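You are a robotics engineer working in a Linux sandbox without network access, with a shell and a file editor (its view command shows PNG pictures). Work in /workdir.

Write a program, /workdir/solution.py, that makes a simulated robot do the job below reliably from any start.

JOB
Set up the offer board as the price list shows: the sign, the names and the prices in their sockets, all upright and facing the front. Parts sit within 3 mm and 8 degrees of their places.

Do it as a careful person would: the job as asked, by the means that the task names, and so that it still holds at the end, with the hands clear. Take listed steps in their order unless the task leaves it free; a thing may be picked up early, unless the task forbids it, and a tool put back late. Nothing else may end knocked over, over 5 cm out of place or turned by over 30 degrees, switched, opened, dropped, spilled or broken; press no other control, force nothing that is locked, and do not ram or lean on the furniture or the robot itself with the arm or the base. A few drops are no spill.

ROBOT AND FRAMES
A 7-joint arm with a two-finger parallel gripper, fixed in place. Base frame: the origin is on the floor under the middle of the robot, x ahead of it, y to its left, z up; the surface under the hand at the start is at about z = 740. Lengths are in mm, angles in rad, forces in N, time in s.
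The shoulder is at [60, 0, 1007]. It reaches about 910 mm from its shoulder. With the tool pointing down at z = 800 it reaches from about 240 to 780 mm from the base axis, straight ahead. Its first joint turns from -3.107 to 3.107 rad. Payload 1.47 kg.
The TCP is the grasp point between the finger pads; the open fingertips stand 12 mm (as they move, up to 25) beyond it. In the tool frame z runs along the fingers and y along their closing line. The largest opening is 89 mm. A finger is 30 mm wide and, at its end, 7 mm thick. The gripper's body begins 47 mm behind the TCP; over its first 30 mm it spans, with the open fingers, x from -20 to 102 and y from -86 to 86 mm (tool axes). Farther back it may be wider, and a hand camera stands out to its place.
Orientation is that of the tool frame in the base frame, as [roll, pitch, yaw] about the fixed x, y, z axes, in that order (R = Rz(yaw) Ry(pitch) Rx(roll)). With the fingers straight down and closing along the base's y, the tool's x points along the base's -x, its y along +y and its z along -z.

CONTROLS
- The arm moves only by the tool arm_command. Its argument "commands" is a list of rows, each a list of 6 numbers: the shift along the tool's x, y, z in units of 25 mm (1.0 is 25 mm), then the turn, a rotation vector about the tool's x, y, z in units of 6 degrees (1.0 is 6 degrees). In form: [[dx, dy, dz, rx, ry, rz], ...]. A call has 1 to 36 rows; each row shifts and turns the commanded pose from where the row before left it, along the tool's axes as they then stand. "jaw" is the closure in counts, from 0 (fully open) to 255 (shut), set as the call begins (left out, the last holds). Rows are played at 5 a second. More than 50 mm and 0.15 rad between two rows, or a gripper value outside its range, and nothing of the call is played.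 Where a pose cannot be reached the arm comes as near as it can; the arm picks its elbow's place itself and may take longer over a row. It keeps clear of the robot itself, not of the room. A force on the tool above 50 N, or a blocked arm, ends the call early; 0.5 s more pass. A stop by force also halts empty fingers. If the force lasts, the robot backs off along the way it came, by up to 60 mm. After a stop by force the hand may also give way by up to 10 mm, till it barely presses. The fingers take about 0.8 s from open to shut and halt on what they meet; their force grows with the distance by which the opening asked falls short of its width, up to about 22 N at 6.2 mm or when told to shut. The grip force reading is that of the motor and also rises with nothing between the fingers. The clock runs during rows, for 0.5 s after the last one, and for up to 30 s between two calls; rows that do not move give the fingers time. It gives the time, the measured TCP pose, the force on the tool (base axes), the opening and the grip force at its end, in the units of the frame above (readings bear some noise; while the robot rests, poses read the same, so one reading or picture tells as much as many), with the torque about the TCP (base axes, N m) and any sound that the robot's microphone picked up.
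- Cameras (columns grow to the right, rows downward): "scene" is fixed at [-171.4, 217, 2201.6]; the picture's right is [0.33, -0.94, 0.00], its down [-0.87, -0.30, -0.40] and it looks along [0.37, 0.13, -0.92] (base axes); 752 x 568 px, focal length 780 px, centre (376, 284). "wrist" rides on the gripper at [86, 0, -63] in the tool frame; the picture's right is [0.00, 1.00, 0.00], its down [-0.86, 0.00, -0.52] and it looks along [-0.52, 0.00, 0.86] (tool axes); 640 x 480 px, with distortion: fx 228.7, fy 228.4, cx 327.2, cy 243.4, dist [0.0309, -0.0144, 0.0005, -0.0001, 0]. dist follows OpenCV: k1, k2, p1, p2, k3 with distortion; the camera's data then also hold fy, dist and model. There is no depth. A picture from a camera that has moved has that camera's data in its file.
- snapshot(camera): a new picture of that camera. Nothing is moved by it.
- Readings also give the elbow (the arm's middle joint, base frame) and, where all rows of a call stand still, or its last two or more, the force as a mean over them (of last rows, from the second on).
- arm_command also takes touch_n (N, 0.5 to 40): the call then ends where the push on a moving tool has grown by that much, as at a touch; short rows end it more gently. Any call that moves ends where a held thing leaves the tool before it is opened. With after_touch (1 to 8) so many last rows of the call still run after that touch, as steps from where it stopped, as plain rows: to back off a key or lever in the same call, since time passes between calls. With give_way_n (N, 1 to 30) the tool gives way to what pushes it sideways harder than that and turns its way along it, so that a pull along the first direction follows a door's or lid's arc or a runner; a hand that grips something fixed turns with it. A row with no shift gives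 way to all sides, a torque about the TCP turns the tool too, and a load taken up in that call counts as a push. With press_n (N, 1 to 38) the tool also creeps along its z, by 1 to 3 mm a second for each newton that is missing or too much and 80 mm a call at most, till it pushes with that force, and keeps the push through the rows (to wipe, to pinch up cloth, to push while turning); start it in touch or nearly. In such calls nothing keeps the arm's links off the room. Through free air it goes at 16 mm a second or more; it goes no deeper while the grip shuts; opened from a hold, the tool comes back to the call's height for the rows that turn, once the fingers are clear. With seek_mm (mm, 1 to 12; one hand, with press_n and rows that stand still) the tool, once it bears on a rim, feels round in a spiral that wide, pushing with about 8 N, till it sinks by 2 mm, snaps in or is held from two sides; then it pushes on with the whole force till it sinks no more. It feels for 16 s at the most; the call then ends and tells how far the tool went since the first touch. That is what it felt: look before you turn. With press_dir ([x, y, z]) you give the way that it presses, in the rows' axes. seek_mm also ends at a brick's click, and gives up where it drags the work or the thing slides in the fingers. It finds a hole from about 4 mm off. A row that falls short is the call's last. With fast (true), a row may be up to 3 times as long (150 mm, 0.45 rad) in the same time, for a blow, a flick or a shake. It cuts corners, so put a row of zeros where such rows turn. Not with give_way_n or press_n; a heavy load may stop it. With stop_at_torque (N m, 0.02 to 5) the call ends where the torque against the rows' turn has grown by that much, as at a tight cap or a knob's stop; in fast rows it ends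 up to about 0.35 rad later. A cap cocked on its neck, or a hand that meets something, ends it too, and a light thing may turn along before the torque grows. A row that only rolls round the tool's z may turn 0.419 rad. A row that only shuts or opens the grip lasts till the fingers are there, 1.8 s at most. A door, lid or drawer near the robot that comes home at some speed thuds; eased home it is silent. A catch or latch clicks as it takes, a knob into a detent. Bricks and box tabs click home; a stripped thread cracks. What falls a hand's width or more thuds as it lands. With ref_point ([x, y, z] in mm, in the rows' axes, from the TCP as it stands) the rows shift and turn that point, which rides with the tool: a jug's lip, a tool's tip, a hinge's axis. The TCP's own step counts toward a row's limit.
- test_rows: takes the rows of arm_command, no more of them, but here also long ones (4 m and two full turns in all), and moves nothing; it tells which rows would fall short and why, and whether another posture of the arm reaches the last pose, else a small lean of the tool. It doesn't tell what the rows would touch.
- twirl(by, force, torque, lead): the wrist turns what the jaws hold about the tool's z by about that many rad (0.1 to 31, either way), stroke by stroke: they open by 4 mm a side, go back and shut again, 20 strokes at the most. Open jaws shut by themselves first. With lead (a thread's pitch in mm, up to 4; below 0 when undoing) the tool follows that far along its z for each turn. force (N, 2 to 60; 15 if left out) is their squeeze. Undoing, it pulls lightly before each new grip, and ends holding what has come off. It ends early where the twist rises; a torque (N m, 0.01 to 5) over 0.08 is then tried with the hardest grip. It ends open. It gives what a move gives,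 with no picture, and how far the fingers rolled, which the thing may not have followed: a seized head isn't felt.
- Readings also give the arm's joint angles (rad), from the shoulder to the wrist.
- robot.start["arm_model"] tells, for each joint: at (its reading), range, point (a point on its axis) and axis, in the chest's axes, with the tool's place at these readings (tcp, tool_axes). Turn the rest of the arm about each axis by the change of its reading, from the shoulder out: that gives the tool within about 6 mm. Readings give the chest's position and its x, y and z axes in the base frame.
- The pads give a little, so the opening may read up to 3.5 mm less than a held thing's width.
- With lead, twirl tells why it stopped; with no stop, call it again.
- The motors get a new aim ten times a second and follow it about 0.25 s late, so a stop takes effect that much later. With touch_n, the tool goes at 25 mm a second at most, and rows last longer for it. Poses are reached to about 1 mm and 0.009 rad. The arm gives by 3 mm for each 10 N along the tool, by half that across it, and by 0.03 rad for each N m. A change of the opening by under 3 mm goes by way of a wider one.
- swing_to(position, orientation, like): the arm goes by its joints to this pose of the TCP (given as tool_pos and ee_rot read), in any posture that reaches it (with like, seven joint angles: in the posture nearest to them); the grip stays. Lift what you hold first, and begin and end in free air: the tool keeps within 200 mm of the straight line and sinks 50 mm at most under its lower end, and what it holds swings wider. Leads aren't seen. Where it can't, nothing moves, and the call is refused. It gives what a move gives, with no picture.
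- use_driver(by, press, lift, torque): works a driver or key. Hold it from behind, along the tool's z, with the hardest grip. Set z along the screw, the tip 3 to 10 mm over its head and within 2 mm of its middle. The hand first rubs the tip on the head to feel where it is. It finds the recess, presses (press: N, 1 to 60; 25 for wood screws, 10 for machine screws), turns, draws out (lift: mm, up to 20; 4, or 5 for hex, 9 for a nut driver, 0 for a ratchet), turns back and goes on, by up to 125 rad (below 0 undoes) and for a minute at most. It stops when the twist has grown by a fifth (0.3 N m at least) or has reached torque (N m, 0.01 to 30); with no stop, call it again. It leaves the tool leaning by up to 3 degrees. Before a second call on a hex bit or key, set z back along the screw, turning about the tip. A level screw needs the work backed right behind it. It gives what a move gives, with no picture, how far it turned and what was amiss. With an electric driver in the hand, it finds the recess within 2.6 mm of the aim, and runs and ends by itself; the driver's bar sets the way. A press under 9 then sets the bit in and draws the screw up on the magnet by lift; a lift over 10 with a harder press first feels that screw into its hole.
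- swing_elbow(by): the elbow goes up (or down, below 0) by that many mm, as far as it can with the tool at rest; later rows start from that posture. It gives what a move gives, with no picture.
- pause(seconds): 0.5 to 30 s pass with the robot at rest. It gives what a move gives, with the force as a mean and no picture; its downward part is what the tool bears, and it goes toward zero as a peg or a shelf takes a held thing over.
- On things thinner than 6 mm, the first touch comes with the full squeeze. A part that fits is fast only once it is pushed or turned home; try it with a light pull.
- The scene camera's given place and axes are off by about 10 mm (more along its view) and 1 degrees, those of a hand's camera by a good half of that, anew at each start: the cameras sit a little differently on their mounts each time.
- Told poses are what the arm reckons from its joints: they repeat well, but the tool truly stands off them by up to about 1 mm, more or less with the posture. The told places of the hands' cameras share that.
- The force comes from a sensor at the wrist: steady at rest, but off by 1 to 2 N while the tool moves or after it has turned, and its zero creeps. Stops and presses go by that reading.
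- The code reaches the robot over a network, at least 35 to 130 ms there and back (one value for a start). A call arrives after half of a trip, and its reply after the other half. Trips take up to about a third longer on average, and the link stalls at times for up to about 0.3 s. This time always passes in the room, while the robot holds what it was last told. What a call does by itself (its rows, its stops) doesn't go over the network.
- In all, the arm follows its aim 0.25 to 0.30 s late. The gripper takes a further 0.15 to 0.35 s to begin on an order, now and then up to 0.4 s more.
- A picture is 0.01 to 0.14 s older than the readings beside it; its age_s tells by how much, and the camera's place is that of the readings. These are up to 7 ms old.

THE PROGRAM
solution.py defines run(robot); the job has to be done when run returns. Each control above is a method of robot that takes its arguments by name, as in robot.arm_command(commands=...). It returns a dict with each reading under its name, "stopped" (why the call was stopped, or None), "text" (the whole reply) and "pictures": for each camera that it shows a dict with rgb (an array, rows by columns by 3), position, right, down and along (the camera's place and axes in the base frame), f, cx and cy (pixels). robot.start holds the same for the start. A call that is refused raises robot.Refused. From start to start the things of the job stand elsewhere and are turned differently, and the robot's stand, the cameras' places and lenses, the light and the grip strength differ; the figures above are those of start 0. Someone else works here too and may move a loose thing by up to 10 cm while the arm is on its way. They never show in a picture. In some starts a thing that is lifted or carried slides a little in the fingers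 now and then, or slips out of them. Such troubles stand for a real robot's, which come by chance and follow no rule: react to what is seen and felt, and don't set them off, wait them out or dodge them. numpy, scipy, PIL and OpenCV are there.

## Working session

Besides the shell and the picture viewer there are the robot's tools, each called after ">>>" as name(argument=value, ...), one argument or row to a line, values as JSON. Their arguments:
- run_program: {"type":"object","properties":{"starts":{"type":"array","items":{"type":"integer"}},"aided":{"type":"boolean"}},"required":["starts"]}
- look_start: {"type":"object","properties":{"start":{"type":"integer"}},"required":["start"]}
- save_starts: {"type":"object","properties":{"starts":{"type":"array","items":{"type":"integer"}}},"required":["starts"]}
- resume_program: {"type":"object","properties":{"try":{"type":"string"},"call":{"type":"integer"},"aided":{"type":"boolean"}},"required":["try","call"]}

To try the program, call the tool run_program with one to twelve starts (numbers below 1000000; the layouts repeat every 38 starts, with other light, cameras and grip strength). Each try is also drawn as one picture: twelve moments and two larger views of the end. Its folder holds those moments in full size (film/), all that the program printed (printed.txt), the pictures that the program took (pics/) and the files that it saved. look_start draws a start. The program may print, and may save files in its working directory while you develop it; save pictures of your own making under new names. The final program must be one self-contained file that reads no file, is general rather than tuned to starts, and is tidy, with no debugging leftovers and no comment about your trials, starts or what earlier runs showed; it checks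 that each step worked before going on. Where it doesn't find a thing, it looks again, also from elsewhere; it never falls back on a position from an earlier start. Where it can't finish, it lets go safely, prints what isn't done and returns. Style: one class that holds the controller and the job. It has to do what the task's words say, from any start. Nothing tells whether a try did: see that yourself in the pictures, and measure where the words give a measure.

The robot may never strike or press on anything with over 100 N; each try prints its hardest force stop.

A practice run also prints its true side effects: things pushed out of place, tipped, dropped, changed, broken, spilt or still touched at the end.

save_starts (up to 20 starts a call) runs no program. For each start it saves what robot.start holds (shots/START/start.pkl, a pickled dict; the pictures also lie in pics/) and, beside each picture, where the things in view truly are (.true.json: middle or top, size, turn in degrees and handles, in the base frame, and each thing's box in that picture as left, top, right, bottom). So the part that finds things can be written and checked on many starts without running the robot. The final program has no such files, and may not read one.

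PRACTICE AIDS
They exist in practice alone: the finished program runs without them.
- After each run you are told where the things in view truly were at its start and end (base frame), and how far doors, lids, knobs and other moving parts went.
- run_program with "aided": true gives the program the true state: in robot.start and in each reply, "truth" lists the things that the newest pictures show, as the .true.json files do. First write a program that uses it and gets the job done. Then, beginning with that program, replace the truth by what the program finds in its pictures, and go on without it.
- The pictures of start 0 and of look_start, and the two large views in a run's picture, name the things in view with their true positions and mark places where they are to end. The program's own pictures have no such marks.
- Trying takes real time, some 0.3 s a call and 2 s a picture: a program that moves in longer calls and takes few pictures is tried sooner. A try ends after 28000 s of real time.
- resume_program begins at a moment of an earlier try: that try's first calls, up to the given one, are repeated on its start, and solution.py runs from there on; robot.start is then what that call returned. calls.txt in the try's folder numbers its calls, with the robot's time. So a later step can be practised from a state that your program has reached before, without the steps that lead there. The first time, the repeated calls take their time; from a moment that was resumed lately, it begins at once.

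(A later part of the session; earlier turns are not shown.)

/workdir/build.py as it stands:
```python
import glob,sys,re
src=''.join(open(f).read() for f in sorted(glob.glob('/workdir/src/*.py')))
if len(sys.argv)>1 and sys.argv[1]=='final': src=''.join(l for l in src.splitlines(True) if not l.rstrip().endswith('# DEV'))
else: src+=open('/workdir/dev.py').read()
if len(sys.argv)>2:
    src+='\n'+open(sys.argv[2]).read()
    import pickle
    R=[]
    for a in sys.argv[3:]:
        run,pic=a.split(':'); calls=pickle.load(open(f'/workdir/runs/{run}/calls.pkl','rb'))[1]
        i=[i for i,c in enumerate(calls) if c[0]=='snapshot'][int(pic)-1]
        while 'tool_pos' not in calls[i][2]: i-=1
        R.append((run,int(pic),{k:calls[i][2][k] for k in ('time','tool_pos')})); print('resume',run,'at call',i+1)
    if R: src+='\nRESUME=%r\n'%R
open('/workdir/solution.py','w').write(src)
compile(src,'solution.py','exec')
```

>>> run_program(
  starts=[114,115,120,124,126,128,133,136,141,147],
  aided=true,
)

```text
start 114: the program ran to its end; ended at 642 s after 345 calls; force stops 0; side effects: none; picture: runs/026_start114/film.png
truly, at the start (base frame, mm): offer board middle [414.0, 400.0, 798.0], turned -45.0 degrees; offer sign middle [264.0, 646.0, 772.0], turned -45.0 degrees; soy sauce name block middle [245.0, 561.0, 762.0], turned 66.0 degrees; number seven block middle [416.0, 138.0, 758.0], turned 18.0 degrees; number nine block middle [275.0, 241.0, 758.0], turned 101.0 degrees; number five block middle [382.0, 220.0, 758.0], turned 97.0 degrees; oyster sauce name block middle [190.0, 337.0, 758.0], turned -47.0 degrees; number five block middle [811.0, 73.0, 758.0], turned -56.0 degrees; number eight block middle [693.0, 459.0, 758.0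], turned -178.0 degrees; number zero block middle [350.0, 175.0, 758.0], turned 150.0 degrees; sugar name block middle [349.0, 662.0, 758.0], turned -23.0 degrees; number three block middle [607.0, 422.0, 758.0], turned -156.0 degrees; number six block middle [501.0, 268.0, 758.0], turned 53.0 degrees; number zero block middle [702.0, -38.0, 758.0], turned 78.0 degrees; number two block middle [530.0, 127.0, 762.0], turned -64.0 degrees; number one block middle [618.0, 132.0, 762.0], turned -44.0 degrees
truly, at the end (base frame, mm): offer board middle [414.0, 400.0, 798.0], turned -45.0 degrees; offer sign middle [475.0, 461.0, 874.0], turned -45.0 degrees; soy sauce name block middle [386.0, 477.0, 831.0], turned -45.0 degrees; number seven block middle [447.0, 416.0, 831.0], turned -45.0 degrees; number nine block middle [484.0, 379.0, 831.0], turned -45.0 degrees; number five block middle [406.0, 374.0, 799.0], turned -45.0 degrees; oyster sauce name block middle [346.0, 436.0, 799.0], turned -45.0 degrees; number five block middle [511.0, 351.0, 831.0], turned -45.0 degrees; number eight block middle [443.0, 337.0, 799.0], turned -45.0 degrees; number zero block middle [430.0, 268.0, 767.0], turned -45.0 degrees; sugar name block middle [304.0, 395.0, 767.0], turned -45.0 degrees; number three block middle [365.0, 333.0, 767.0], turned -45.0 degrees; number six block middle [402.0, 296.0, 767.0], turned -45.0 degrees; number zero block middle [471.0, 309.0, 799.0], turned -45.0 degrees; name tray middle [187.0, 569.0, 746.0], turned -45.0 degrees; vinegar name block middle [129.0, 553.0, 762.0], turned -51.0 degrees
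The offer board is set up.
cpu 46 s, robot 642 s, 66 pictures

start 115: the program ran to its end; ended at 607 s after 331 calls; force stops 0; side effects: none; picture: runs/026_start115/film.png
truly, at the start (base frame, mm): offer board middle [415.0, 473.0, 798.0], turned -45.0 degrees; offer sign middle [257.0, 719.0, 772.0], turned -34.0 degrees; soy sauce name block middle [232.0, 572.0, 762.0], turned 71.0 degrees; number seven block middle [313.0, 333.0, 758.0], turned -37.0 degrees; number nine block middle [528.0, 60.0, 758.0], turned -144.0 degrees; number five block middle [635.0, 386.0, 758.0], turned 154.0 degrees; oyster sauce name block middle [241.0, 380.0, 758.0], turned -79.0 degrees; number five block middle [814.0, 87.0, 758.0], turned -167.0 degrees; number eight block middle [653.0, 534.0, 758.0], turned -12.0 degrees; number zero block middle [723.0, 152.0, 758.0], turned 146.0 degrees; sugar name block middle [507.0, 649.0, 758.0], turned 3.0 degrees; number three block middle [380.0, 292.0, 758.0], turned -48.0 degrees; number six block middle [566.0, 25.0, 758.0], turned 15.0 degrees; number zero block middle [349.0, 238.0, 758.0], turned 27.0 degrees; vinegar name block middle [136.0, 606.0, 762.0], turned -46.0 degrees; name tray middle [193.0, 627.0, 746.0], turned -40.0 degrees
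truly, at the end (base frame, mm): offer board middle [415.0, 473.0, 798.0], turned -45.0 degrees; offer sign middle [477.0, 534.0, 874.0], turned -45.0 degrees; soy sauce name block middle [388.0, 551.0, 831.0], turned -45.0 degrees; number seven block middle [449.0, 490.0, 831.0], turned -45.0 degrees; number nine block middle [486.0, 453.0, 831.0], turned -45.0 degrees; number five block middle [408.0, 449.0, 799.0], turned -45.0 degrees; oyster sauce name block middle [347.0, 509.0, 799.0], turned -45.0 degrees; number five block middle [513.0, 425.0, 831.0], turned -45.0 degrees; number eight block middle [444.0, 412.0, 799.0], turned -45.0 degrees; number zero block middle [472.0, 383.0, 799.0], turned -45.0 degrees; sugar name block middle [306.0, 469.0, 767.0], turned -45.0 degrees; number three block middle [366.0, 407.0, 767.0], turned -45.0 degrees; number six block middle [404.0, 370.0, 767.0], turned -45.0 degrees; number zero block middle [431.0, 343.0, 767.0], turned -45.0 degrees; number two block middle [516.0, 198.0, 762.0], turned -65.0 degrees; number tray middle [583.0, 223.0, 746.0], turned -45.0 degrees
The offer board is set up.
cpu 61 s, robot 607 s, 65 pictures

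start 120: the program ran to its end; ended at 675 s after 366 calls; force stops 0; side effects: none; picture: runs/026_start120/film.png
truly, at the start (base frame, mm): offer board middle [458.0, 109.0, 798.0], turned -93.0 degrees; offer sign middle [546.0, 390.0, 772.0], turned -93.0 degrees; soy sauce name block middle [650.0, 121.0, 758.0], turned -1.0 degrees; number seven block middle [304.0, -40.0, 758.0], turned -18.0 degrees; number nine block middle [513.0, -248.0, 762.0], turned -90.0 degrees; number five block middle [614.0, -44.0, 758.0], turned -81.0 degrees; oyster sauce name block middle [639.0, 371.0, 758.0], turned -76.0 degrees; number five block middle [511.0, -360.0, 758.0], turned -88.0 degrees; number eight block middle [771.0, 40.0, 758.0], turned 17.0 degrees; number zero block middle [302.0, 29.0, 758.0], turned -34.0 degrees; sugar name block middle [260.0, 322.0, 749.0], turned 97.0 degrees; number three block middle [287.0, -253.0, 758.0], turned 102.0 degrees; number six block middle [484.0, -457.0, 758.0], turned -151.0 degrees; number zero block middle [459.0, -186.0, 762.0], turned 78.0 degrees; number two block middle [355.0, -175.0, 762.0], turned -110.0 degrees; number tray middle [420.0, -205.0, 746.0], turned -90.0 degrees
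truly, at the end (base frame, mm): offer board middle [458.0, 109.0, 798.0], turned -93.0 degrees; offer sign middle [546.0, 105.0, 874.0], turned -93.0 degrees; soy sauce name block middle [497.0, 182.0, 831.0], turned -93.0 degrees; number seven block middle [492.0, 96.0, 831.0], turned -93.0 degrees; number nine block middle [490.0, 44.0, 831.0], turned -93.0 degrees; number five block middle [435.0, 99.0, 799.0], turned -93.0 degrees; oyster sauce name block middle [440.0, 185.0, 799.0], turned -94.0 degrees; number five block middle [487.0, 4.0, 831.0], turned -94.0 degrees; number eight block middle [431.0, 46.0, 799.0], turned -93.0 degrees; number zero block middle [372.0, 11.0, 767.0], turned -93.0 degrees; sugar name block middle [381.0, 189.0, 767.0], turned -93.0 degrees; number three block middle [377.0, 103.0, 767.0], turned -93.0 degrees; number six block middle [373.0, 50.0, 767.0], turned -93.0 degrees; number zero block middle [429.0, 7.0, 799.0], turned -93.0 degrees; name tray middle [438.0, 395.0, 746.0], turned -93.0 degrees; vinegar name block middle [386.0, 428.0, 762.0], turned -99.0 degrees
The offer board is set up.
cpu 41 s, robot 675 s, 69 pictures

start 124: the program ran to its end; ended at 565 s after 321 calls; force stops 0; side effects: none; picture: runs/026_start124/film.png
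truly, at the start (base frame, mm): offer board middle [437.0, 506.0, 798.0], turned -49.0 degrees; offer sign middle [264.0, 716.0, 772.0], turned -45.0 degrees; soy sauce name block middle [175.0, 558.0, 762.0], turned -150.0 degrees; number seven block middle [547.0, 320.0, 762.0], turned 124.0 degrees; number nine block middle [777.0, 117.0, 758.0], turned 74.0 degrees; number five block middle [647.0, 27.0, 758.0], turned -109.0 degrees; oyster sauce name block middle [230.0, 402.0, 758.0], turned -18.0 degrees; number five block middle [709.0, 91.0, 758.0], turned -18.0 degrees; number eight block middle [661.0, 495.0, 758.0], turned 94.0 degrees; number zero block middle [364.0, 334.0, 758.0], turned -121.0 degrees; sugar name block middle [136.0, 453.0, 758.0], turned 161.0 degrees; number three block middle [306.0, 335.0, 758.0], turned 27.0 degrees; number six block middle [356.0, 256.0, 758.0], turned -127.0 degrees; number zero block middle [401.0, 153.0, 758.0], turned 6.0 degrees; vinegar name block middle [129.0, 624.0, 762.0], turned -51.0 degrees; name tray middle [187.0, 640.0, 746.0], turned -45.0 degrees
truly, at the end (base frame, mm): offer board middle [437.0, 506.0, 798.0], turned -49.0 degrees; offer sign middle [503.0, 564.0, 874.0], turned -49.0 degrees; soy sauce name block middle [415.0, 585.0, 831.0], turned -49.0 degrees; number seven block middle [472.0, 521.0, 831.0], turned -48.0 degrees; number nine block middle [506.0, 482.0, 831.0], turned -49.0 degrees; number five block middle [533.0, 451.0, 831.0], turned -48.0 degrees; oyster sauce name block middle [371.0, 546.0, 799.0], turned -49.0 degrees; number five block middle [428.0, 483.0, 799.0], turned -49.0 degrees; number eight block middle [462.0, 443.0, 799.0], turned -49.0 degrees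; number zero block middle [445.0, 374.0, 767.0], turned -49.0 degrees; sugar name block middle [327.0, 508.0, 767.0], turned -48.0 degrees; number three block middle [385.0, 444.0, 767.0], turned -49.0 degrees; number six block middle [419.0, 405.0, 767.0], turned -49.0 degrees; number zero block middle [489.0, 414.0, 799.0], turned -49.0 degrees; number two block middle [516.0, 198.0, 762.0], turned -65.0 degrees; name tray middle [187.0, 640.0, 746.0], turned -45.0 degrees
The offer board is set up.
cpu 34 s, robot 565 s, 64 pictures

start 126: the program ran to its end; ended at 605 s after 321 calls; force stops 0; side effects: none; picture: runs/026_start126/film.png
truly, at the start (base frame, mm): offer board middle [378.0, 506.0, 798.0], turned -45.0 degrees; offer sign middle [215.0, 745.0, 772.0], turned -50.0 degrees; soy sauce name block middle [137.0, 713.0, 762.0], turned -166.0 degrees; number seven block middle [354.0, 260.0, 758.0], turned -5.0 degrees; number nine block middle [397.0, 160.0, 758.0], turned -86.0 degrees; number five block middle [358.0, 331.0, 758.0], turned -178.0 degrees; oyster sauce name block middle [70.0, 585.0, 762.0], turned -46.0 degrees; number five block middle [462.0, 132.0, 758.0], turned 93.0 degrees; number eight block middle [420.0, 203.0, 758.0], turned -177.0 degrees; number zero block middle [587.0, 448.0, 758.0], turned -36.0 degrees; sugar name block middle [470.0, 676.0, 758.0], turned -161.0 degrees; number three block middle [659.0, 437.0, 758.0], turned 25.0 degrees; number six block middle [564.0, 363.0, 762.0], turned -21.0 degrees; number zero block middle [323.0, 300.0, 758.0], turned 157.0 degrees; number two block middle [481.0, 233.0, 762.0], turned -65.0 degrees; number one block middle [569.0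, 237.0, 762.0], turned -45.0 degrees
truly, at the end (base frame, mm): offer board middle [378.0, 506.0, 798.0], turned -45.0 degrees; offer sign middle [440.0, 568.0, 874.0], turned -45.0 degrees; soy sauce name block middle [351.0, 582.0, 831.0], turned -45.0 degrees; number seven block middle [412.0, 521.0, 831.0], turned -45.0 degrees; number nine block middle [449.0, 485.0, 831.0], turned -45.0 degrees; number five block middle [370.0, 481.0, 799.0], turned -45.0 degrees; oyster sauce name block middle [310.0, 541.0, 799.0], turned -45.0 degrees; number five block middle [476.0, 457.0, 831.0], turned -45.0 degrees; number eight block middle [408.0, 444.0, 799.0], turned -45.0 degrees; number zero block middle [435.0, 416.0, 799.0], turned -45.0 degrees; sugar name block middle [269.0, 500.0, 767.0], turned -45.0 degrees; number three block middle [329.0, 440.0, 767.0], turned -45.0 degrees; number six block middle [366.0, 403.0, 767.0], turned -45.0 degrees; number zero block middle [394.0, 375.0, 767.0], turned -45.0 degrees; name tray middle [132.0, 676.0, 746.0], turned -50.0 degrees; vinegar name block middle [72.0, 665.0, 762.0], turned -56.0 degrees
The offer board is set up.
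cpu 52 s, robot 605 s, 62 pictures

start 128: the program ran to its end; ended at 691 s after 370 calls; force stops 0; side effects: none; picture: runs/026_start128/film.png
truly, at the start (base frame, mm): offer board middle [334.0, 420.0, 798.0], turned -46.0 degrees; offer sign middle [193.0, 646.0, 772.0], turned -45.0 degrees; soy sauce name block middle [142.0, 350.0, 758.0], turned -163.0 degrees; number seven block middle [260.0, 212.0, 758.0], turned 133.0 degrees; number nine block middle [585.0, 288.0, 758.0], turned -169.0 degrees; number five block middle [535.0, 45.0, 762.0], turned 37.0 degrees; oyster sauce name block middle [231.0, 280.0, 758.0], turned 21.0 degrees; number five block middle [633.0, 17.0, 758.0], turned 61.0 degrees; number eight block middle [571.0, 83.0, 762.0], turned -94.0 degrees; number zero block middle [359.0, 214.0, 749.0], turned -135.0 degrees; sugar name block middle [88.0, 655.0, 762.0], turned -131.0 degrees; number three block middle [386.0, 70.0, 758.0], turned 172.0 degrees; number six block middle [487.0, -6.0, 758.0], turned 141.0 degrees; number zero block middle [524.0, -84.0, 758.0], turned -106.0 degrees; number two block middle [445.0, 127.0, 762.0], turned -65.0 degrees; number tray middle [513.0, 152.0, 746.0], turned -45.0 degrees
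truly, at the end (base frame, mm): offer board middle [397.0, 415.0, 798.0], turned -47.0 degrees; offer sign middle [462.0, 474.0, 874.0], turned -47.0 degrees; soy sauce name block middle [372.0, 493.0, 831.0], turned -47.0 degrees; number seven block middle [432.0, 430.0, 831.0], turned -47.0 degrees; number nine block middle [467.0, 392.0, 831.0], turned -46.0 degrees; number five block middle [389.0, 389.0, 799.0], turned -47.0 degrees; oyster sauce name block middle [331.0, 453.0, 799.0], turned -47.0 degrees; number five block middle [494.0, 362.0, 831.0], turned -47.0 degrees; number eight block middle [424.0, 351.0, 799.0], turned -47.0 degrees; number zero block middle [410.0, 283.0, 767.0], turned -47.0 degrees; sugar name block middle [288.0, 413.0, 767.0], turned -47.0 degrees; number three block middle [347.0, 350.0, 767.0], turned -47.0 degrees; number six block middle [383.0, 313.0, 767.0], turned -47.0 degrees; number zero block middle [452.0, 323.0, 799.0], turned -47.0 degrees; number two block middle [445.0, 127.0, 762.0], turned -65.0 degrees; number tray middle [513.0, 152.0, 746.0], turned -45.0 degrees
The offer board is set up.
cpu 38 s, robot 691 s, 65 pictures

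start 133: the program ran to its end; ended at 715 s after 371 calls; force stops 0; side effects: none; picture: runs/026_start133/film.png
truly, at the start (base frame, mm): offer board middle [471.0, 515.0, 798.0], turned -141.0 degrees; offer sign middle [264.0, 716.0, 772.0], turned -45.0 degrees; soy sauce name block middle [86.0, 495.0, 758.0], turned 150.0 degrees; number seven block middle [680.0, 15.0, 758.0], turned 159.0 degrees; number nine block middle [414.0, 327.0, 758.0], turned 148.0 degrees; number five block middle [426.0, 149.0, 758.0], turned -25.0 degrees; oyster sauce name block middle [100.0, 740.0, 749.0], turned 45.0 degrees; number five block middle [629.0, 296.0, 762.0], turned 89.0 degrees; number eight block middle [391.0, 269.0, 758.0], turned -176.0 degrees; number zero block middle [354.0, 299.0, 758.0], turned -100.0 degrees; sugar name block middle [293.0, 790.0, 758.0], turned -32.0 degrees; number three block middle [742.0, 25.0, 758.0], turned 0.0 degrees; number six block middle [542.0, 46.0, 758.0], turned 9.0 degrees; number zero block middle [658.0, 149.0, 762.0], turned 108.0 degrees; number two block middle [516.0, 198.0, 762.0], turned -65.0 degrees; number one block middle [605.0, 202.0, 762.0], turned -45.0 degrees
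truly, at the end (base frame, mm): offer board middle [471.0, 515.0, 798.0], turned -141.0 degrees; offer sign middle [525.0, 448.0, 874.0], turned -141.0 degrees; soy sauce name block middle [550.0, 535.0, 831.0], turned -141.0 degrees; number seven block middle [483.0, 480.0, 831.0], turned -140.0 degrees; number nine block middle [443.0, 447.0, 831.0], turned -141.0 degrees; number five block middle [412.0, 421.0, 831.0], turned -141.0 degrees; oyster sauce name block middle [513.0, 580.0, 799.0], turned -141.0 degrees; number five block middle [447.0, 525.0, 799.0], turned -141.0 degrees; number eight block middle [407.0, 493.0, 799.0], turned -141.0 degrees; number zero block middle [339.0, 512.0, 767.0], turned -141.0 degrees; sugar name block middle [476.0, 624.0, 767.0], turned -141.0 degrees; number three block middle [410.0, 570.0, 767.0], turned -140.0 degrees; number six block middle [370.0, 537.0, 767.0], turned -141.0 degrees; number zero block middle [375.0, 467.0, 799.0], turned -141.0 degrees; name tray middle [187.0, 640.0, 746.0], turned -45.0 degrees; vinegar name block middle [129.0, 624.0, 762.0], turned -51.0 degrees
The offer board is set up.
cpu 61 s, robot 715 s, 66 pictures

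start 136: the program ran to its end; ended at 760 s after 424 calls; force stops 0; side effects: none; picture: runs/026_start136/film.png
truly, at the start (base frame, mm): offer board middle [436.0, 359.0, 798.0], turned -49.0 degrees; offer sign middle [289.0, 621.0, 772.0], turned -43.0 degrees; soy sauce name block middle [237.0, 522.0, 762.0], turned -40.0 degrees; number seven block middle [679.0, 414.0, 758.0], turned 74.0 degrees; number nine block middle [748.0, 355.0, 758.0], turned 154.0 degrees; number five block middle [682.0, 287.0, 758.0], turned 81.0 degrees; oyster sauce name block middle [204.0, 331.0, 758.0], turned 171.0 degrees; number five block middle [610.0, 300.0, 749.0], turned -179.0 degrees; number eight block middle [396.0, 107.0, 758.0], turned -113.0 degrees; number zero block middle [440.0, 123.0, 749.0], turned -65.0 degrees; sugar name block middle [278.0, 559.0, 762.0], turned -60.0 degrees; number three block middle [670.0, 67.0, 762.0], turned 71.0 degrees; number six block middle [283.0, 291.0, 758.0], turned -174.0 degrees; number zero block middle [689.0, -145.0, 758.0], turned 6.0 degrees; number two block middle [552.0, 92.0, 762.0], turned -65.0 degrees; number tray middle [619.0, 117.0, 746.0], turned -45.0 degrees
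truly, at the end (base frame, mm): offer board middle [436.0, 359.0, 798.0], turned -49.0 degrees; offer sign middle [501.0, 415.0, 874.0], turned -49.0 degrees; soy sauce name block middle [413.0, 437.0, 831.0], turned -49.0 degrees; number seven block middle [469.0, 373.0, 831.0], turned -49.0 degrees; number nine block middle [504.0, 333.0, 831.0], turned -49.0 degrees; number five block middle [426.0, 334.0, 799.0], turned -49.0 degrees; oyster sauce name block middle [370.0, 399.0, 799.0], turned -49.0 degrees; number five block middle [531.0, 303.0, 831.0], turned -49.0 degrees; number eight block middle [459.0, 296.0, 799.0], turned -49.0 degrees; number zero block middle [487.0, 265.0, 799.0], turned -50.0 degrees; sugar name block middle [326.0, 362.0, 767.0], turned -49.0 degrees; number three block middle [383.0, 296.0, 767.0], turned -49.0 degrees; number six block middle [416.0, 258.0, 767.0], turned -49.0 degrees; number zero block middle [442.0, 228.0, 767.0], turned -49.0 degrees; vinegar name block middle [157.0, 524.0, 762.0], turned -49.0 degrees; name tray middle [215.0, 542.0, 746.0], turned -43.0 degrees
The offer board is set up.
cpu 44 s, robot 760 s, 81 pictures

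start 141: the program ran to its end; ended at 773 s after 418 calls; force stops 0; side effects: none; picture: runs/026_start141/film.png
truly, at the start (base frame, mm): offer board middle [472.0, 481.0, 798.0], turned 51.0 degrees; offer sign middle [264.0, 716.0, 772.0], turned -45.0 degrees; soy sauce name block middle [243.0, 393.0, 758.0], turned -156.0 degrees; number seven block middle [528.0, 249.0, 762.0], turned 22.0 degrees; number nine block middle [606.0, 11.0, 758.0], turned -11.0 degrees; number five block middle [255.0, 335.0, 758.0], turned -133.0 degrees; oyster sauce name block middle [147.0, 427.0, 758.0], turned -19.0 degrees; number five block middle [314.0, 333.0, 758.0], turned -114.0 degrees; number eight block middle [577.0, 304.0, 762.0], turned 1.0 degrees; number zero block middle [670.0, 35.0, 758.0], turned 69.0 degrees; sugar name block middle [376.0, 692.0, 758.0], turned -72.0 degrees; number three block middle [721.0, 432.0, 758.0], turned 56.0 degrees; number six block middle [390.0, 221.0, 758.0], turned 135.0 degrees; number zero block middle [492.0, 273.0, 762.0], turned 54.0 degrees; number two block middle [523.0, 193.0, 762.0], turned -65.0 degrees; number one block middle [612.0, 196.0, 762.0], turned -45.0 degrees
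truly, at the end (base frame, mm): offer board middle [472.0, 481.0, 798.0], turned 51.0 degrees; offer sign middle [404.0, 536.0, 874.0], turned 51.0 degrees; soy sauce name block middle [398.0, 446.0, 831.0], turned 51.0 degrees; number seven block middle [453.0, 513.0, 831.0], turned 51.0 degrees; number nine block middle [485.0, 553.0, 831.0], turned 51.0 degrees; number five block middle [510.0, 584.0, 831.0], turned 51.0 degrees; oyster sauce name block middle [443.0, 409.0, 799.0], turned 51.0 degrees; number five block middle [497.0, 476.0, 799.0], turned 51.0 degrees; number eight block middle [531.0, 517.0, 799.0], turned 51.0 degrees; number zero block middle [556.0, 548.0, 799.0], turned 51.0 degrees; sugar name block middle [489.0, 373.0, 767.0], turned 52.0 degrees; number three block middle [542.0, 440.0, 767.0], turned 51.0 degrees; number six block middle [576.0, 481.0, 767.0], turned 51.0 degrees; number zero block middle [600.0, 512.0, 767.0], turned 51.0 degrees; number two block middle [523.0, 193.0, 762.0], turned -65.0 degrees; number tray middle [590.0, 217.0, 746.0], turned -45.0 degrees
'SUGAR': the part cannot be set in as it is held
'SPECIAL OFFER': the fingers met something on the way to the part
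The offer board is set up.
cpu 59 s, robot 773 s, 77 pictures

start 147: the program ran to its end; ended at 640 s after 349 calls; force stops 0; side effects: none; picture: runs/026_start147/film.png
truly, at the start (base frame, mm): offer board middle [345.0, 469.0, 798.0], turned -47.0 degrees; offer sign middle [193.0, 716.0, 772.0], turned -45.0 degrees; soy sauce name block middle [139.0, 428.0, 758.0], turned 177.0 degrees; number seven block middle [581.0, 276.0, 762.0], turned -19.0 degrees; number nine block middle [489.0, 343.0, 762.0], turned -98.0 degrees; number five block middle [609.0, 40.0, 758.0], turned 41.0 degrees; oyster sauce name block middle [299.0, 733.0, 758.0], turned -40.0 degrees; number five block middle [564.0, 21.0, 758.0], turned 22.0 degrees; number eight block middle [294.0, 264.0, 758.0], turned 55.0 degrees; number zero block middle [355.0, 174.0, 758.0], turned -88.0 degrees; sugar name block middle [133.0, 699.0, 762.0], turned -48.0 degrees; number three block middle [494.0, 606.0, 758.0], turned 128.0 degrees; number six block middle [243.0, 334.0, 758.0], turned 67.0 degrees; number zero block middle [663.0, 105.0, 758.0], turned -169.0 degrees; number two block middle [445.0, 198.0, 762.0], turned -65.0 degrees; name tray middle [117.0, 640.0, 746.0], turned -45.0 degrees
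truly, at the end (base frame, mm): offer board middle [345.0, 470.0, 798.0], turned -47.0 degrees; offer sign middle [409.0, 529.0, 874.0], turned -47.0 degrees; soy sauce name block middle [321.0, 548.0, 831.0], turned -48.0 degrees; number seven block middle [380.0, 485.0, 831.0], turned -47.0 degrees; number nine block middle [414.0, 446.0, 831.0], turned -48.0 degrees; number five block middle [442.0, 417.0, 831.0], turned -48.0 degrees; oyster sauce name block middle [279.0, 508.0, 799.0], turned -47.0 degrees; number five block middle [336.0, 446.0, 799.0], turned -47.0 degrees; number eight block middle [372.0, 406.0, 799.0], turned -47.0 degrees; number zero block middle [356.0, 339.0, 767.0], turned -48.0 degrees; sugar name block middle [235.0, 470.0, 767.0], turned -47.0 degrees; number three block middle [295.0, 406.0, 767.0], turned -47.0 degrees; number six block middle [328.0, 368.0, 767.0], turned -48.0 degrees; number zero block middle [399.0, 378.0, 799.0], turned -48.0 degrees; vinegar name block middle [58.0, 624.0, 762.0], turned -51.0 degrees; name tray middle [117.0, 640.0, 746.0], turned -45.0 degrees
'6': the part slipped out of the fingers
The offer board is set up.
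cpu 49 s, robot 640 s, 69 pictures
```

```bash
cd /workdir && python ver.py 026; grep -n -B14 -A12 "MISHAP" runs/026_start141/log.txt | cut -c1-170
```

```text
026_start114 ok [1.5 0. ] {'examine': 7, 'move [': 15}
026_start115 ok [1.1 0. ] {'probed': 1, 'pinpoint': 1, 'examine': 6, 'move [': 14}
026_start120 ok [1.9 1. ] {'probed': 3, 'pinpoint': 1, 'examine': 5, 'move [': 15}
026_start124 ok [1.9 1. ] {'probed': 1, 'pinpoint': 1, 'examine': 6, 'move [': 13}
026_start126 ok [1.5 0. ] {'probed': 1, 'examine': 5, 'move [': 14}
026_start128 ok [1.7 1. ] {'probed': 13, 'examine': 5, 'board searched': 1, 'move [': 14}
026_start133 ok [1.6 1. ] {'examine': 3, 'move [': 16}
026_start136 ok [1.7 1. ] {'probed': 1, 'examine': 15, 'board searched': 1, 'move [': 17}
026_start141 ok [1.5 1. ] {'MISHAP': 2, 'probed': 4, 'examine': 6, 'move [': 19}
026_start147 ok [1.5 1. ] {'MISHAP': 1, 'probed': 7, 'pinpoint': 1, 'examine': 3, 'move [': 14}
41--- picture 14 call 39 t 63.1
42-move [384 673 784|yaw 108 up 0.17 0.00 -0.98] open 36 to None [259 508 758|yaw -111 up 0.00 0.00 1.00] grip [18.6  0.  25.8]
43-picked 17.9 18.0
44--- picture 15 call 47 t 78.3
45-  board 1.0 112 [-0.8  0.5 -0.1 -0.1  0.  -0.1]
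46-  hold 0.97 [ 0.3  1.  -0.2] 0.3
47-  lowered -0.0 [1.3 0.5]
48-serve 0 SUGAR [260 509 758|yaw -112 up -0.00 -0.00 1.00]
49--- picture 16 call 56 t 95.7
50-move [266 524 781|yaw 68 up -0.00 0.00 -1.00] open 36 to 0  grip [-16.   0.  22.]
51-picked 17.9 18.0
52--- picture 17 call 64 t 112.7
53-  board 0.94 212 [-0.7  0.7  0.2 -0.2 -0.1  0. ]
54-  hold 0.91 [1.  0.  0.7] 0.4
55:MISHAP the part cannot be set in as it is held [481 361 940|yaw -128 up -0.00 -0.00 -1.00] 
56--- picture 18 call 68 t 122.2
57-  hold 0.92 [-0.7  0.9 -0.3] 0.2
58-  lowered 0.1 [0.8 0.4]
59-serve 0 SUGAR [238 489 759|yaw -110 up 0.00 0.00 1.00]
60--- picture 19 call 76 t 136.6
61-move [240 492 784|yaw 70 up -0.17 0.00 -0.98] open 36 to 0  grip [-2.6  0.  25.8]
62-picked 17.9 18.0
63--- picture 20 call 84 t 153.3
64-  board 0.93 227 [-0.   0.1  0.1 -0.2 -0.1 -0. ]
65-  hold 0.97 [ 0.4  0.3 -1.6] 0.6
66-  line up [ 27.9   0.7 148.8   0.   -0.4   0.2] lean -0.2
67-  lowered 7.0 [-1.4  0.7]
--
246-  board 0.93 373 [ 0.3 -0.1  0.2  0.1  0.2 -0. ]
247-  shows 5 1.0 32
248-serve 12 SPECIAL OFFER [266 716 772|yaw -45 up 0.00 -0.00 1.00]
249--- picture 67 call 358 t 676.2
250-  board 0.96 216 [-0.4 -0.2 -0.3 -0.1  0.   0.2]
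251--- picture 68 call 362 t 683.0
252-move [269 711 786|yaw -45 up -0.34 0.00 -0.94] open 32 to None [283 497 768|yaw 66 up 0.00 0.00 1.00] grip [ 5.1  0.  14.1]
253-picked 14.1 14.0
254--- picture 69 call 370 t 697.8
255-  hold 0.72 [0.3 0.9 2.4] 0.2
256-  lowered -1.1 [1.2 0.5]
257-serve 12 SPECIAL OFFER [284 498 767|yaw 66 up -0.00 -0.00 1.00]
258--- picture 70 call 379 t 716.6
259-move [296 525 783|yaw 66 up 0.00 0.00 -1.00] open 32 to 12  grip [30.  0. 15.]
260:MISHAP the fingers met something on the way to the part [297 525 854|yaw 66 up -0.00 -0.00 -1.00] 
261--- picture 71 call 387 t 727.6
262-  board 0.91 413 [ 0.2  0.5  0.3  0.  -0.1  0.1]
263-serve 12 SPECIAL OFFER [284 498 769|yaw 66 up 0.00 -0.00 1.00]
264--- picture 72 call 391 t 732.5
265-  board 0.98 79 [-0.2 -1.4 -0.9  0.  -0.  -0. ]
266-move [296 525 800|yaw 66 up 0.00 0.00 -1.00] open 32 to 12  grip [30.  0. 32.]
267-picked 14.1 14.0
268--- picture 73 call 399 t 745.3
269-  board 0.87 465 [ 0.6  1.2  0.2  0.1  0.1 -0.2]
270-  hold 0.84 [ 0.4  0.8 -0.8] 0.3
271-  line up [ 0.6 -1.9 70.6 -0.1 -0.4  0.1] lean 0.1
272-  lowered -1.0 [ 0.1 -0.2]
```

```bash
cd /workdir && cat cl.py; python cl.py 026_start141 379 386; grep -n "probed\|lowered\|board searched\|^serve\|line up\|hold " runs/026_start128/log.txt | cut -c1-130 | sed -n 1,90p
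```

```text
import pickle,sys,numpy as np
np.set_printoptions(precision=1,suppress=True,linewidth=200)
st,calls=pickle.load(open(f'runs/{sys.argv[1]}/calls.pkl','rb')); a=int(sys.argv[2]); b=int(sys.argv[3]) if len(sys.argv)>3 else len(calls)
if a<0: a+=len(calls)+1
for i in range(a,b+1):
    n,k,r=calls[i-1]
    if n in('test_rows',): continue
    o={x:y for x,y in k.items() if x not in('commands','press_dir','like','orientation')}
    print(i,n,len(k.get('commands',[])) or '',o or '',*(r.get(x,'') for x in('time','tool_pos','ft_force','grip_width')),(r.get('stopped') or '')[:75],{x:y for x,y in r.items() if x not in ('stopped','text','time','tool_pos','ee_rot','ft_force','torque','grip_width','finger_force','joint angles','elbow',"joints allow a turn about the tool's z of",'chest position','chest axes','truth','pictures')} or '')
379 snapshot  {'camera': 'wrist'}      {'taken': ''}
380 arm_command 3 {'jaw': 164} 718.7 [295.8, 525.0, 852.6] [0.2, 0.0, -0.6] 31.9  {'mean force': [0.16, -0.12, -0.71]}
381 arm_command 1  719.5 [296.1, 526.1, 838.8] [0.2, 0.0, -0.7] 31.9  
382 arm_command 12 {'touch_n': 6} 722.3 [294.8, 524.9, 795.6] [-2.1, 0.6, -0.5] 31.5 stopped in row 11: the force on the tool changed by as much as was asked; t {'stopped in row 11': "the force on the tool changed by as much as was asked; the commanded pose now lies on the row's line, as far along as the tool got"}
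383 arm_command 4  723.7 [296.9, 524.8, 854.4] [0.0, 0.0, -0.2] 31.9  
384 arm_command 3  724.9 [297.3, 524.7, 884.5] [0.3, -0.1, 0.1] 31.9  
386 arm_command 10  727.6 [269.6, 463.6, 956.6] [0.2, -0.1, -0.3] 31.9  {'mean force': [0.02, -0.32, -0.38]}
33:  board searched [48.3 42.1  0.3  0.1  0.  -1.2]
37:serve 0 SUGAR [88 655 763|yaw -131 up -0.00 0.00 1.00]
43:  hold 0.86 [-0.1  0.4  0. ] 0.3
44:  line up [  0.6  -3.5 149.4   0.1   0.2   0. ] lean -0.1
45:  lowered 0.2 [0.6 0.1]
51:serve 1 3 [387 71 759|yaw 172 up -0.00 0.00 1.00]
58:  hold 0.88 [-0.5 -0.5  0.7] 0.5
59:  line up [  0.6   1.1 150.8  -0.3  -0.3   0.2] lean -0.0
60:  lowered 0.0 [ 0.2 -0.1]
69:serve 2 6 [487 -5 759|yaw 143 up -0.00 0.00 1.00]
75:  hold 0.74 [ 0.7  0.5 -0.6] 0.5
76:  line up [ -1.3   0.3 148.7  -0.2  -0.4   0.1] lean -0.1
77:  lowered 0.4 [-0. -0.]
81:serve 3 0 [358 215 750|yaw -135 up 0.00 1.00 -0.00]
91:  hold 0.88 [ 0.5 -0.6  1. ] 0.5
92:  lowered -0.5 [-0.4 -0.7]
93:serve 3 0 [486 201 762|yaw 70 up 0.00 -0.00 1.00]
100:  hold 0.76 [1.7 0.6 0.4] 0.3
101:  line up [ -1.9  -1.6 148.5   0.5  -0.2  -0.1] lean -0.0
102:  lowered 0.2 [-0.5  0. ]
106:serve 4 OYSTER SAUCE [231 281 759|yaw 21 up -0.00 -0.00 1.00]
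113:  hold 0.88 [2.3 0.6 0.7] 0.2
114:  line up [ -1.8  -0.9 111.1  -0.1   0.1  -0.1] lean -0.0
115:  lowered 0.7 [0.7 0.3]
119:serve 5 5 [536 45 763|yaw 37 up -0.00 0.00 1.00]
126:  hold 0.75 [ 1.5  0.6 -0. ] 0.4
127:  line up [ -1.2   0.7 118.7  -0.1  -0.6  -0.2] lean -0.1
128:  lowered 6.0 [-0.1  0.2]
131:  hold 0.93 [-0.5  0.2 -0.1] 0.2
132:  probed 1.7 0.0 7.3
133:  probed -1.7 0.0 7.3
134:  probed 0.0 1.7 7.0
135:  probed 0.0 -1.7 0.4
139:serve 6 8 [572 85 763|yaw -94 up 0.00 -0.00 1.00]
145:  hold 0.83 [-0.7  0.5  0.2] 0.6
146:  line up [  0.8  -1.1 113.6  -0.2  -0.7  -0. ] lean -0.1
147:  lowered 5.8 [-0.2  0.1]
149:  hold 0.93 [ 0.   0.2 -0.6] 0.2
150:  probed 1.7 0.0 7.6
151:  probed -1.7 0.0 6.2
152:  probed 0.0 1.7 7.3
153:  probed 0.0 -1.7 0.5
157:serve 7 0 [524 -83 759|yaw -106 up 0.00 0.00 1.00]
163:  hold 0.8 [-0.4  0.7 -0.5] 0.3
164:  line up [ -0.5  -0.2 114.1  -0.4  -0.1  -0.2] lean 0.2
165:  lowered 6.2 [-0.8  0.6]
168:  hold 0.74 [-0.4  0.2  0.4] 0.2
169:  probed 0.0 0.0 0.0
173:serve 8 SOY SAUCE [142 351 759|yaw -163 up 0.00 -0.00 1.00]
179:  hold 0.92 [ 0.5 -0.7 -0.4] 0.4
180:  line up [-0.5  0.7 81.1 -0.3  0.6  0.4] lean 0.1
181:  lowered 0.8 [-0.3 -0.2]
185:serve 9 7 [259 213 759|yaw 133 up -0.00 0.00 1.00]
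191:  hold 0.97 [1.1 0.6 0.9] 0.1
192:  line up [-27.2  -1.4  75.1   0.3   0.   -0.5] lean -0.0
193:  lowered 0.3 [0.3 0.5]
197:serve 10 9 [585 288 759|yaw -168 up 0.00 0.00 1.00]
203:  hold 0.85 [ 0.5 -0.5 -0. ] 0.5
204:  line up [-0.5  1.6 80.1  0.3 -0.3  0.2] lean 0.3
205:  lowered 0.0 [-0.3 -0.2]
209:serve 11 5 [633 18 759|yaw 61 up -0.00 0.00 1.00]
215:  hold 0.84 [1.4 0.6 1.2] 0.6
216:  line up [-2.3  1.2 83.9  0.  -0.2  0.1] lean -0.1
217:  lowered 5.9 [-0.  0.]
220:  hold 0.66 [-0.2 -0.   0.3] 0.1
221:  probed 1.7 0.0 5.9
222:  probed -1.7 0.0 5.3
223:  probed 0.0 1.7 5.8
224:  probed 0.0 -1.7 -0.2
228:serve 12 SPECIAL OFFER [193 646 773|yaw -45 up -0.00 0.00 1.00]
233:  hold 0.82 [ 0.1  0.7 -0.5] 0.2
236:  line up [-1.3  1.1 78.6  0.  -0.1  0. ] lean -0.1
237:  lowered 1.2 [-0.  -0.2]
```

```bash
cd /workdir && python build.py final && python unused.py; cp solution.py tmp/final_1.py; ls runs/026_start114; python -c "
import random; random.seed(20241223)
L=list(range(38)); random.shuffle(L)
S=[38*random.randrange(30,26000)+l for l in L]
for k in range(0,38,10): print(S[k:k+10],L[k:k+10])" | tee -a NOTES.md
```

```text
unused def __init__
unused attr name 284
unused const _
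unused const _
calls.pkl
calls.txt
film
film.png
log.txt
pics
printed.txt
solution.py
states.pkl
[132760, 144462, 233065, 113122, 358164, 731434, 45191, 116506, 212759, 683119] [26, 24, 11, 34, 14, 10, 9, 36, 35, 31]
[752483, 169268, 947825, 187862, 192476, 114623, 932284, 187303, 674398, 734466] [7, 16, 29, 28, 6, 15, 30, 1, 12, 2]
[243732, 860527, 300963, 840868, 579546, 101100, 111801, 674371, 697926, 766487] [0, 17, 3, 4, 8, 20, 5, 23, 18, 27]
[529361, 698857, 791103, 94577, 506154, 20010, 62801, 779545] [21, 37, 19, 33, 32, 22, 25, 13]
```

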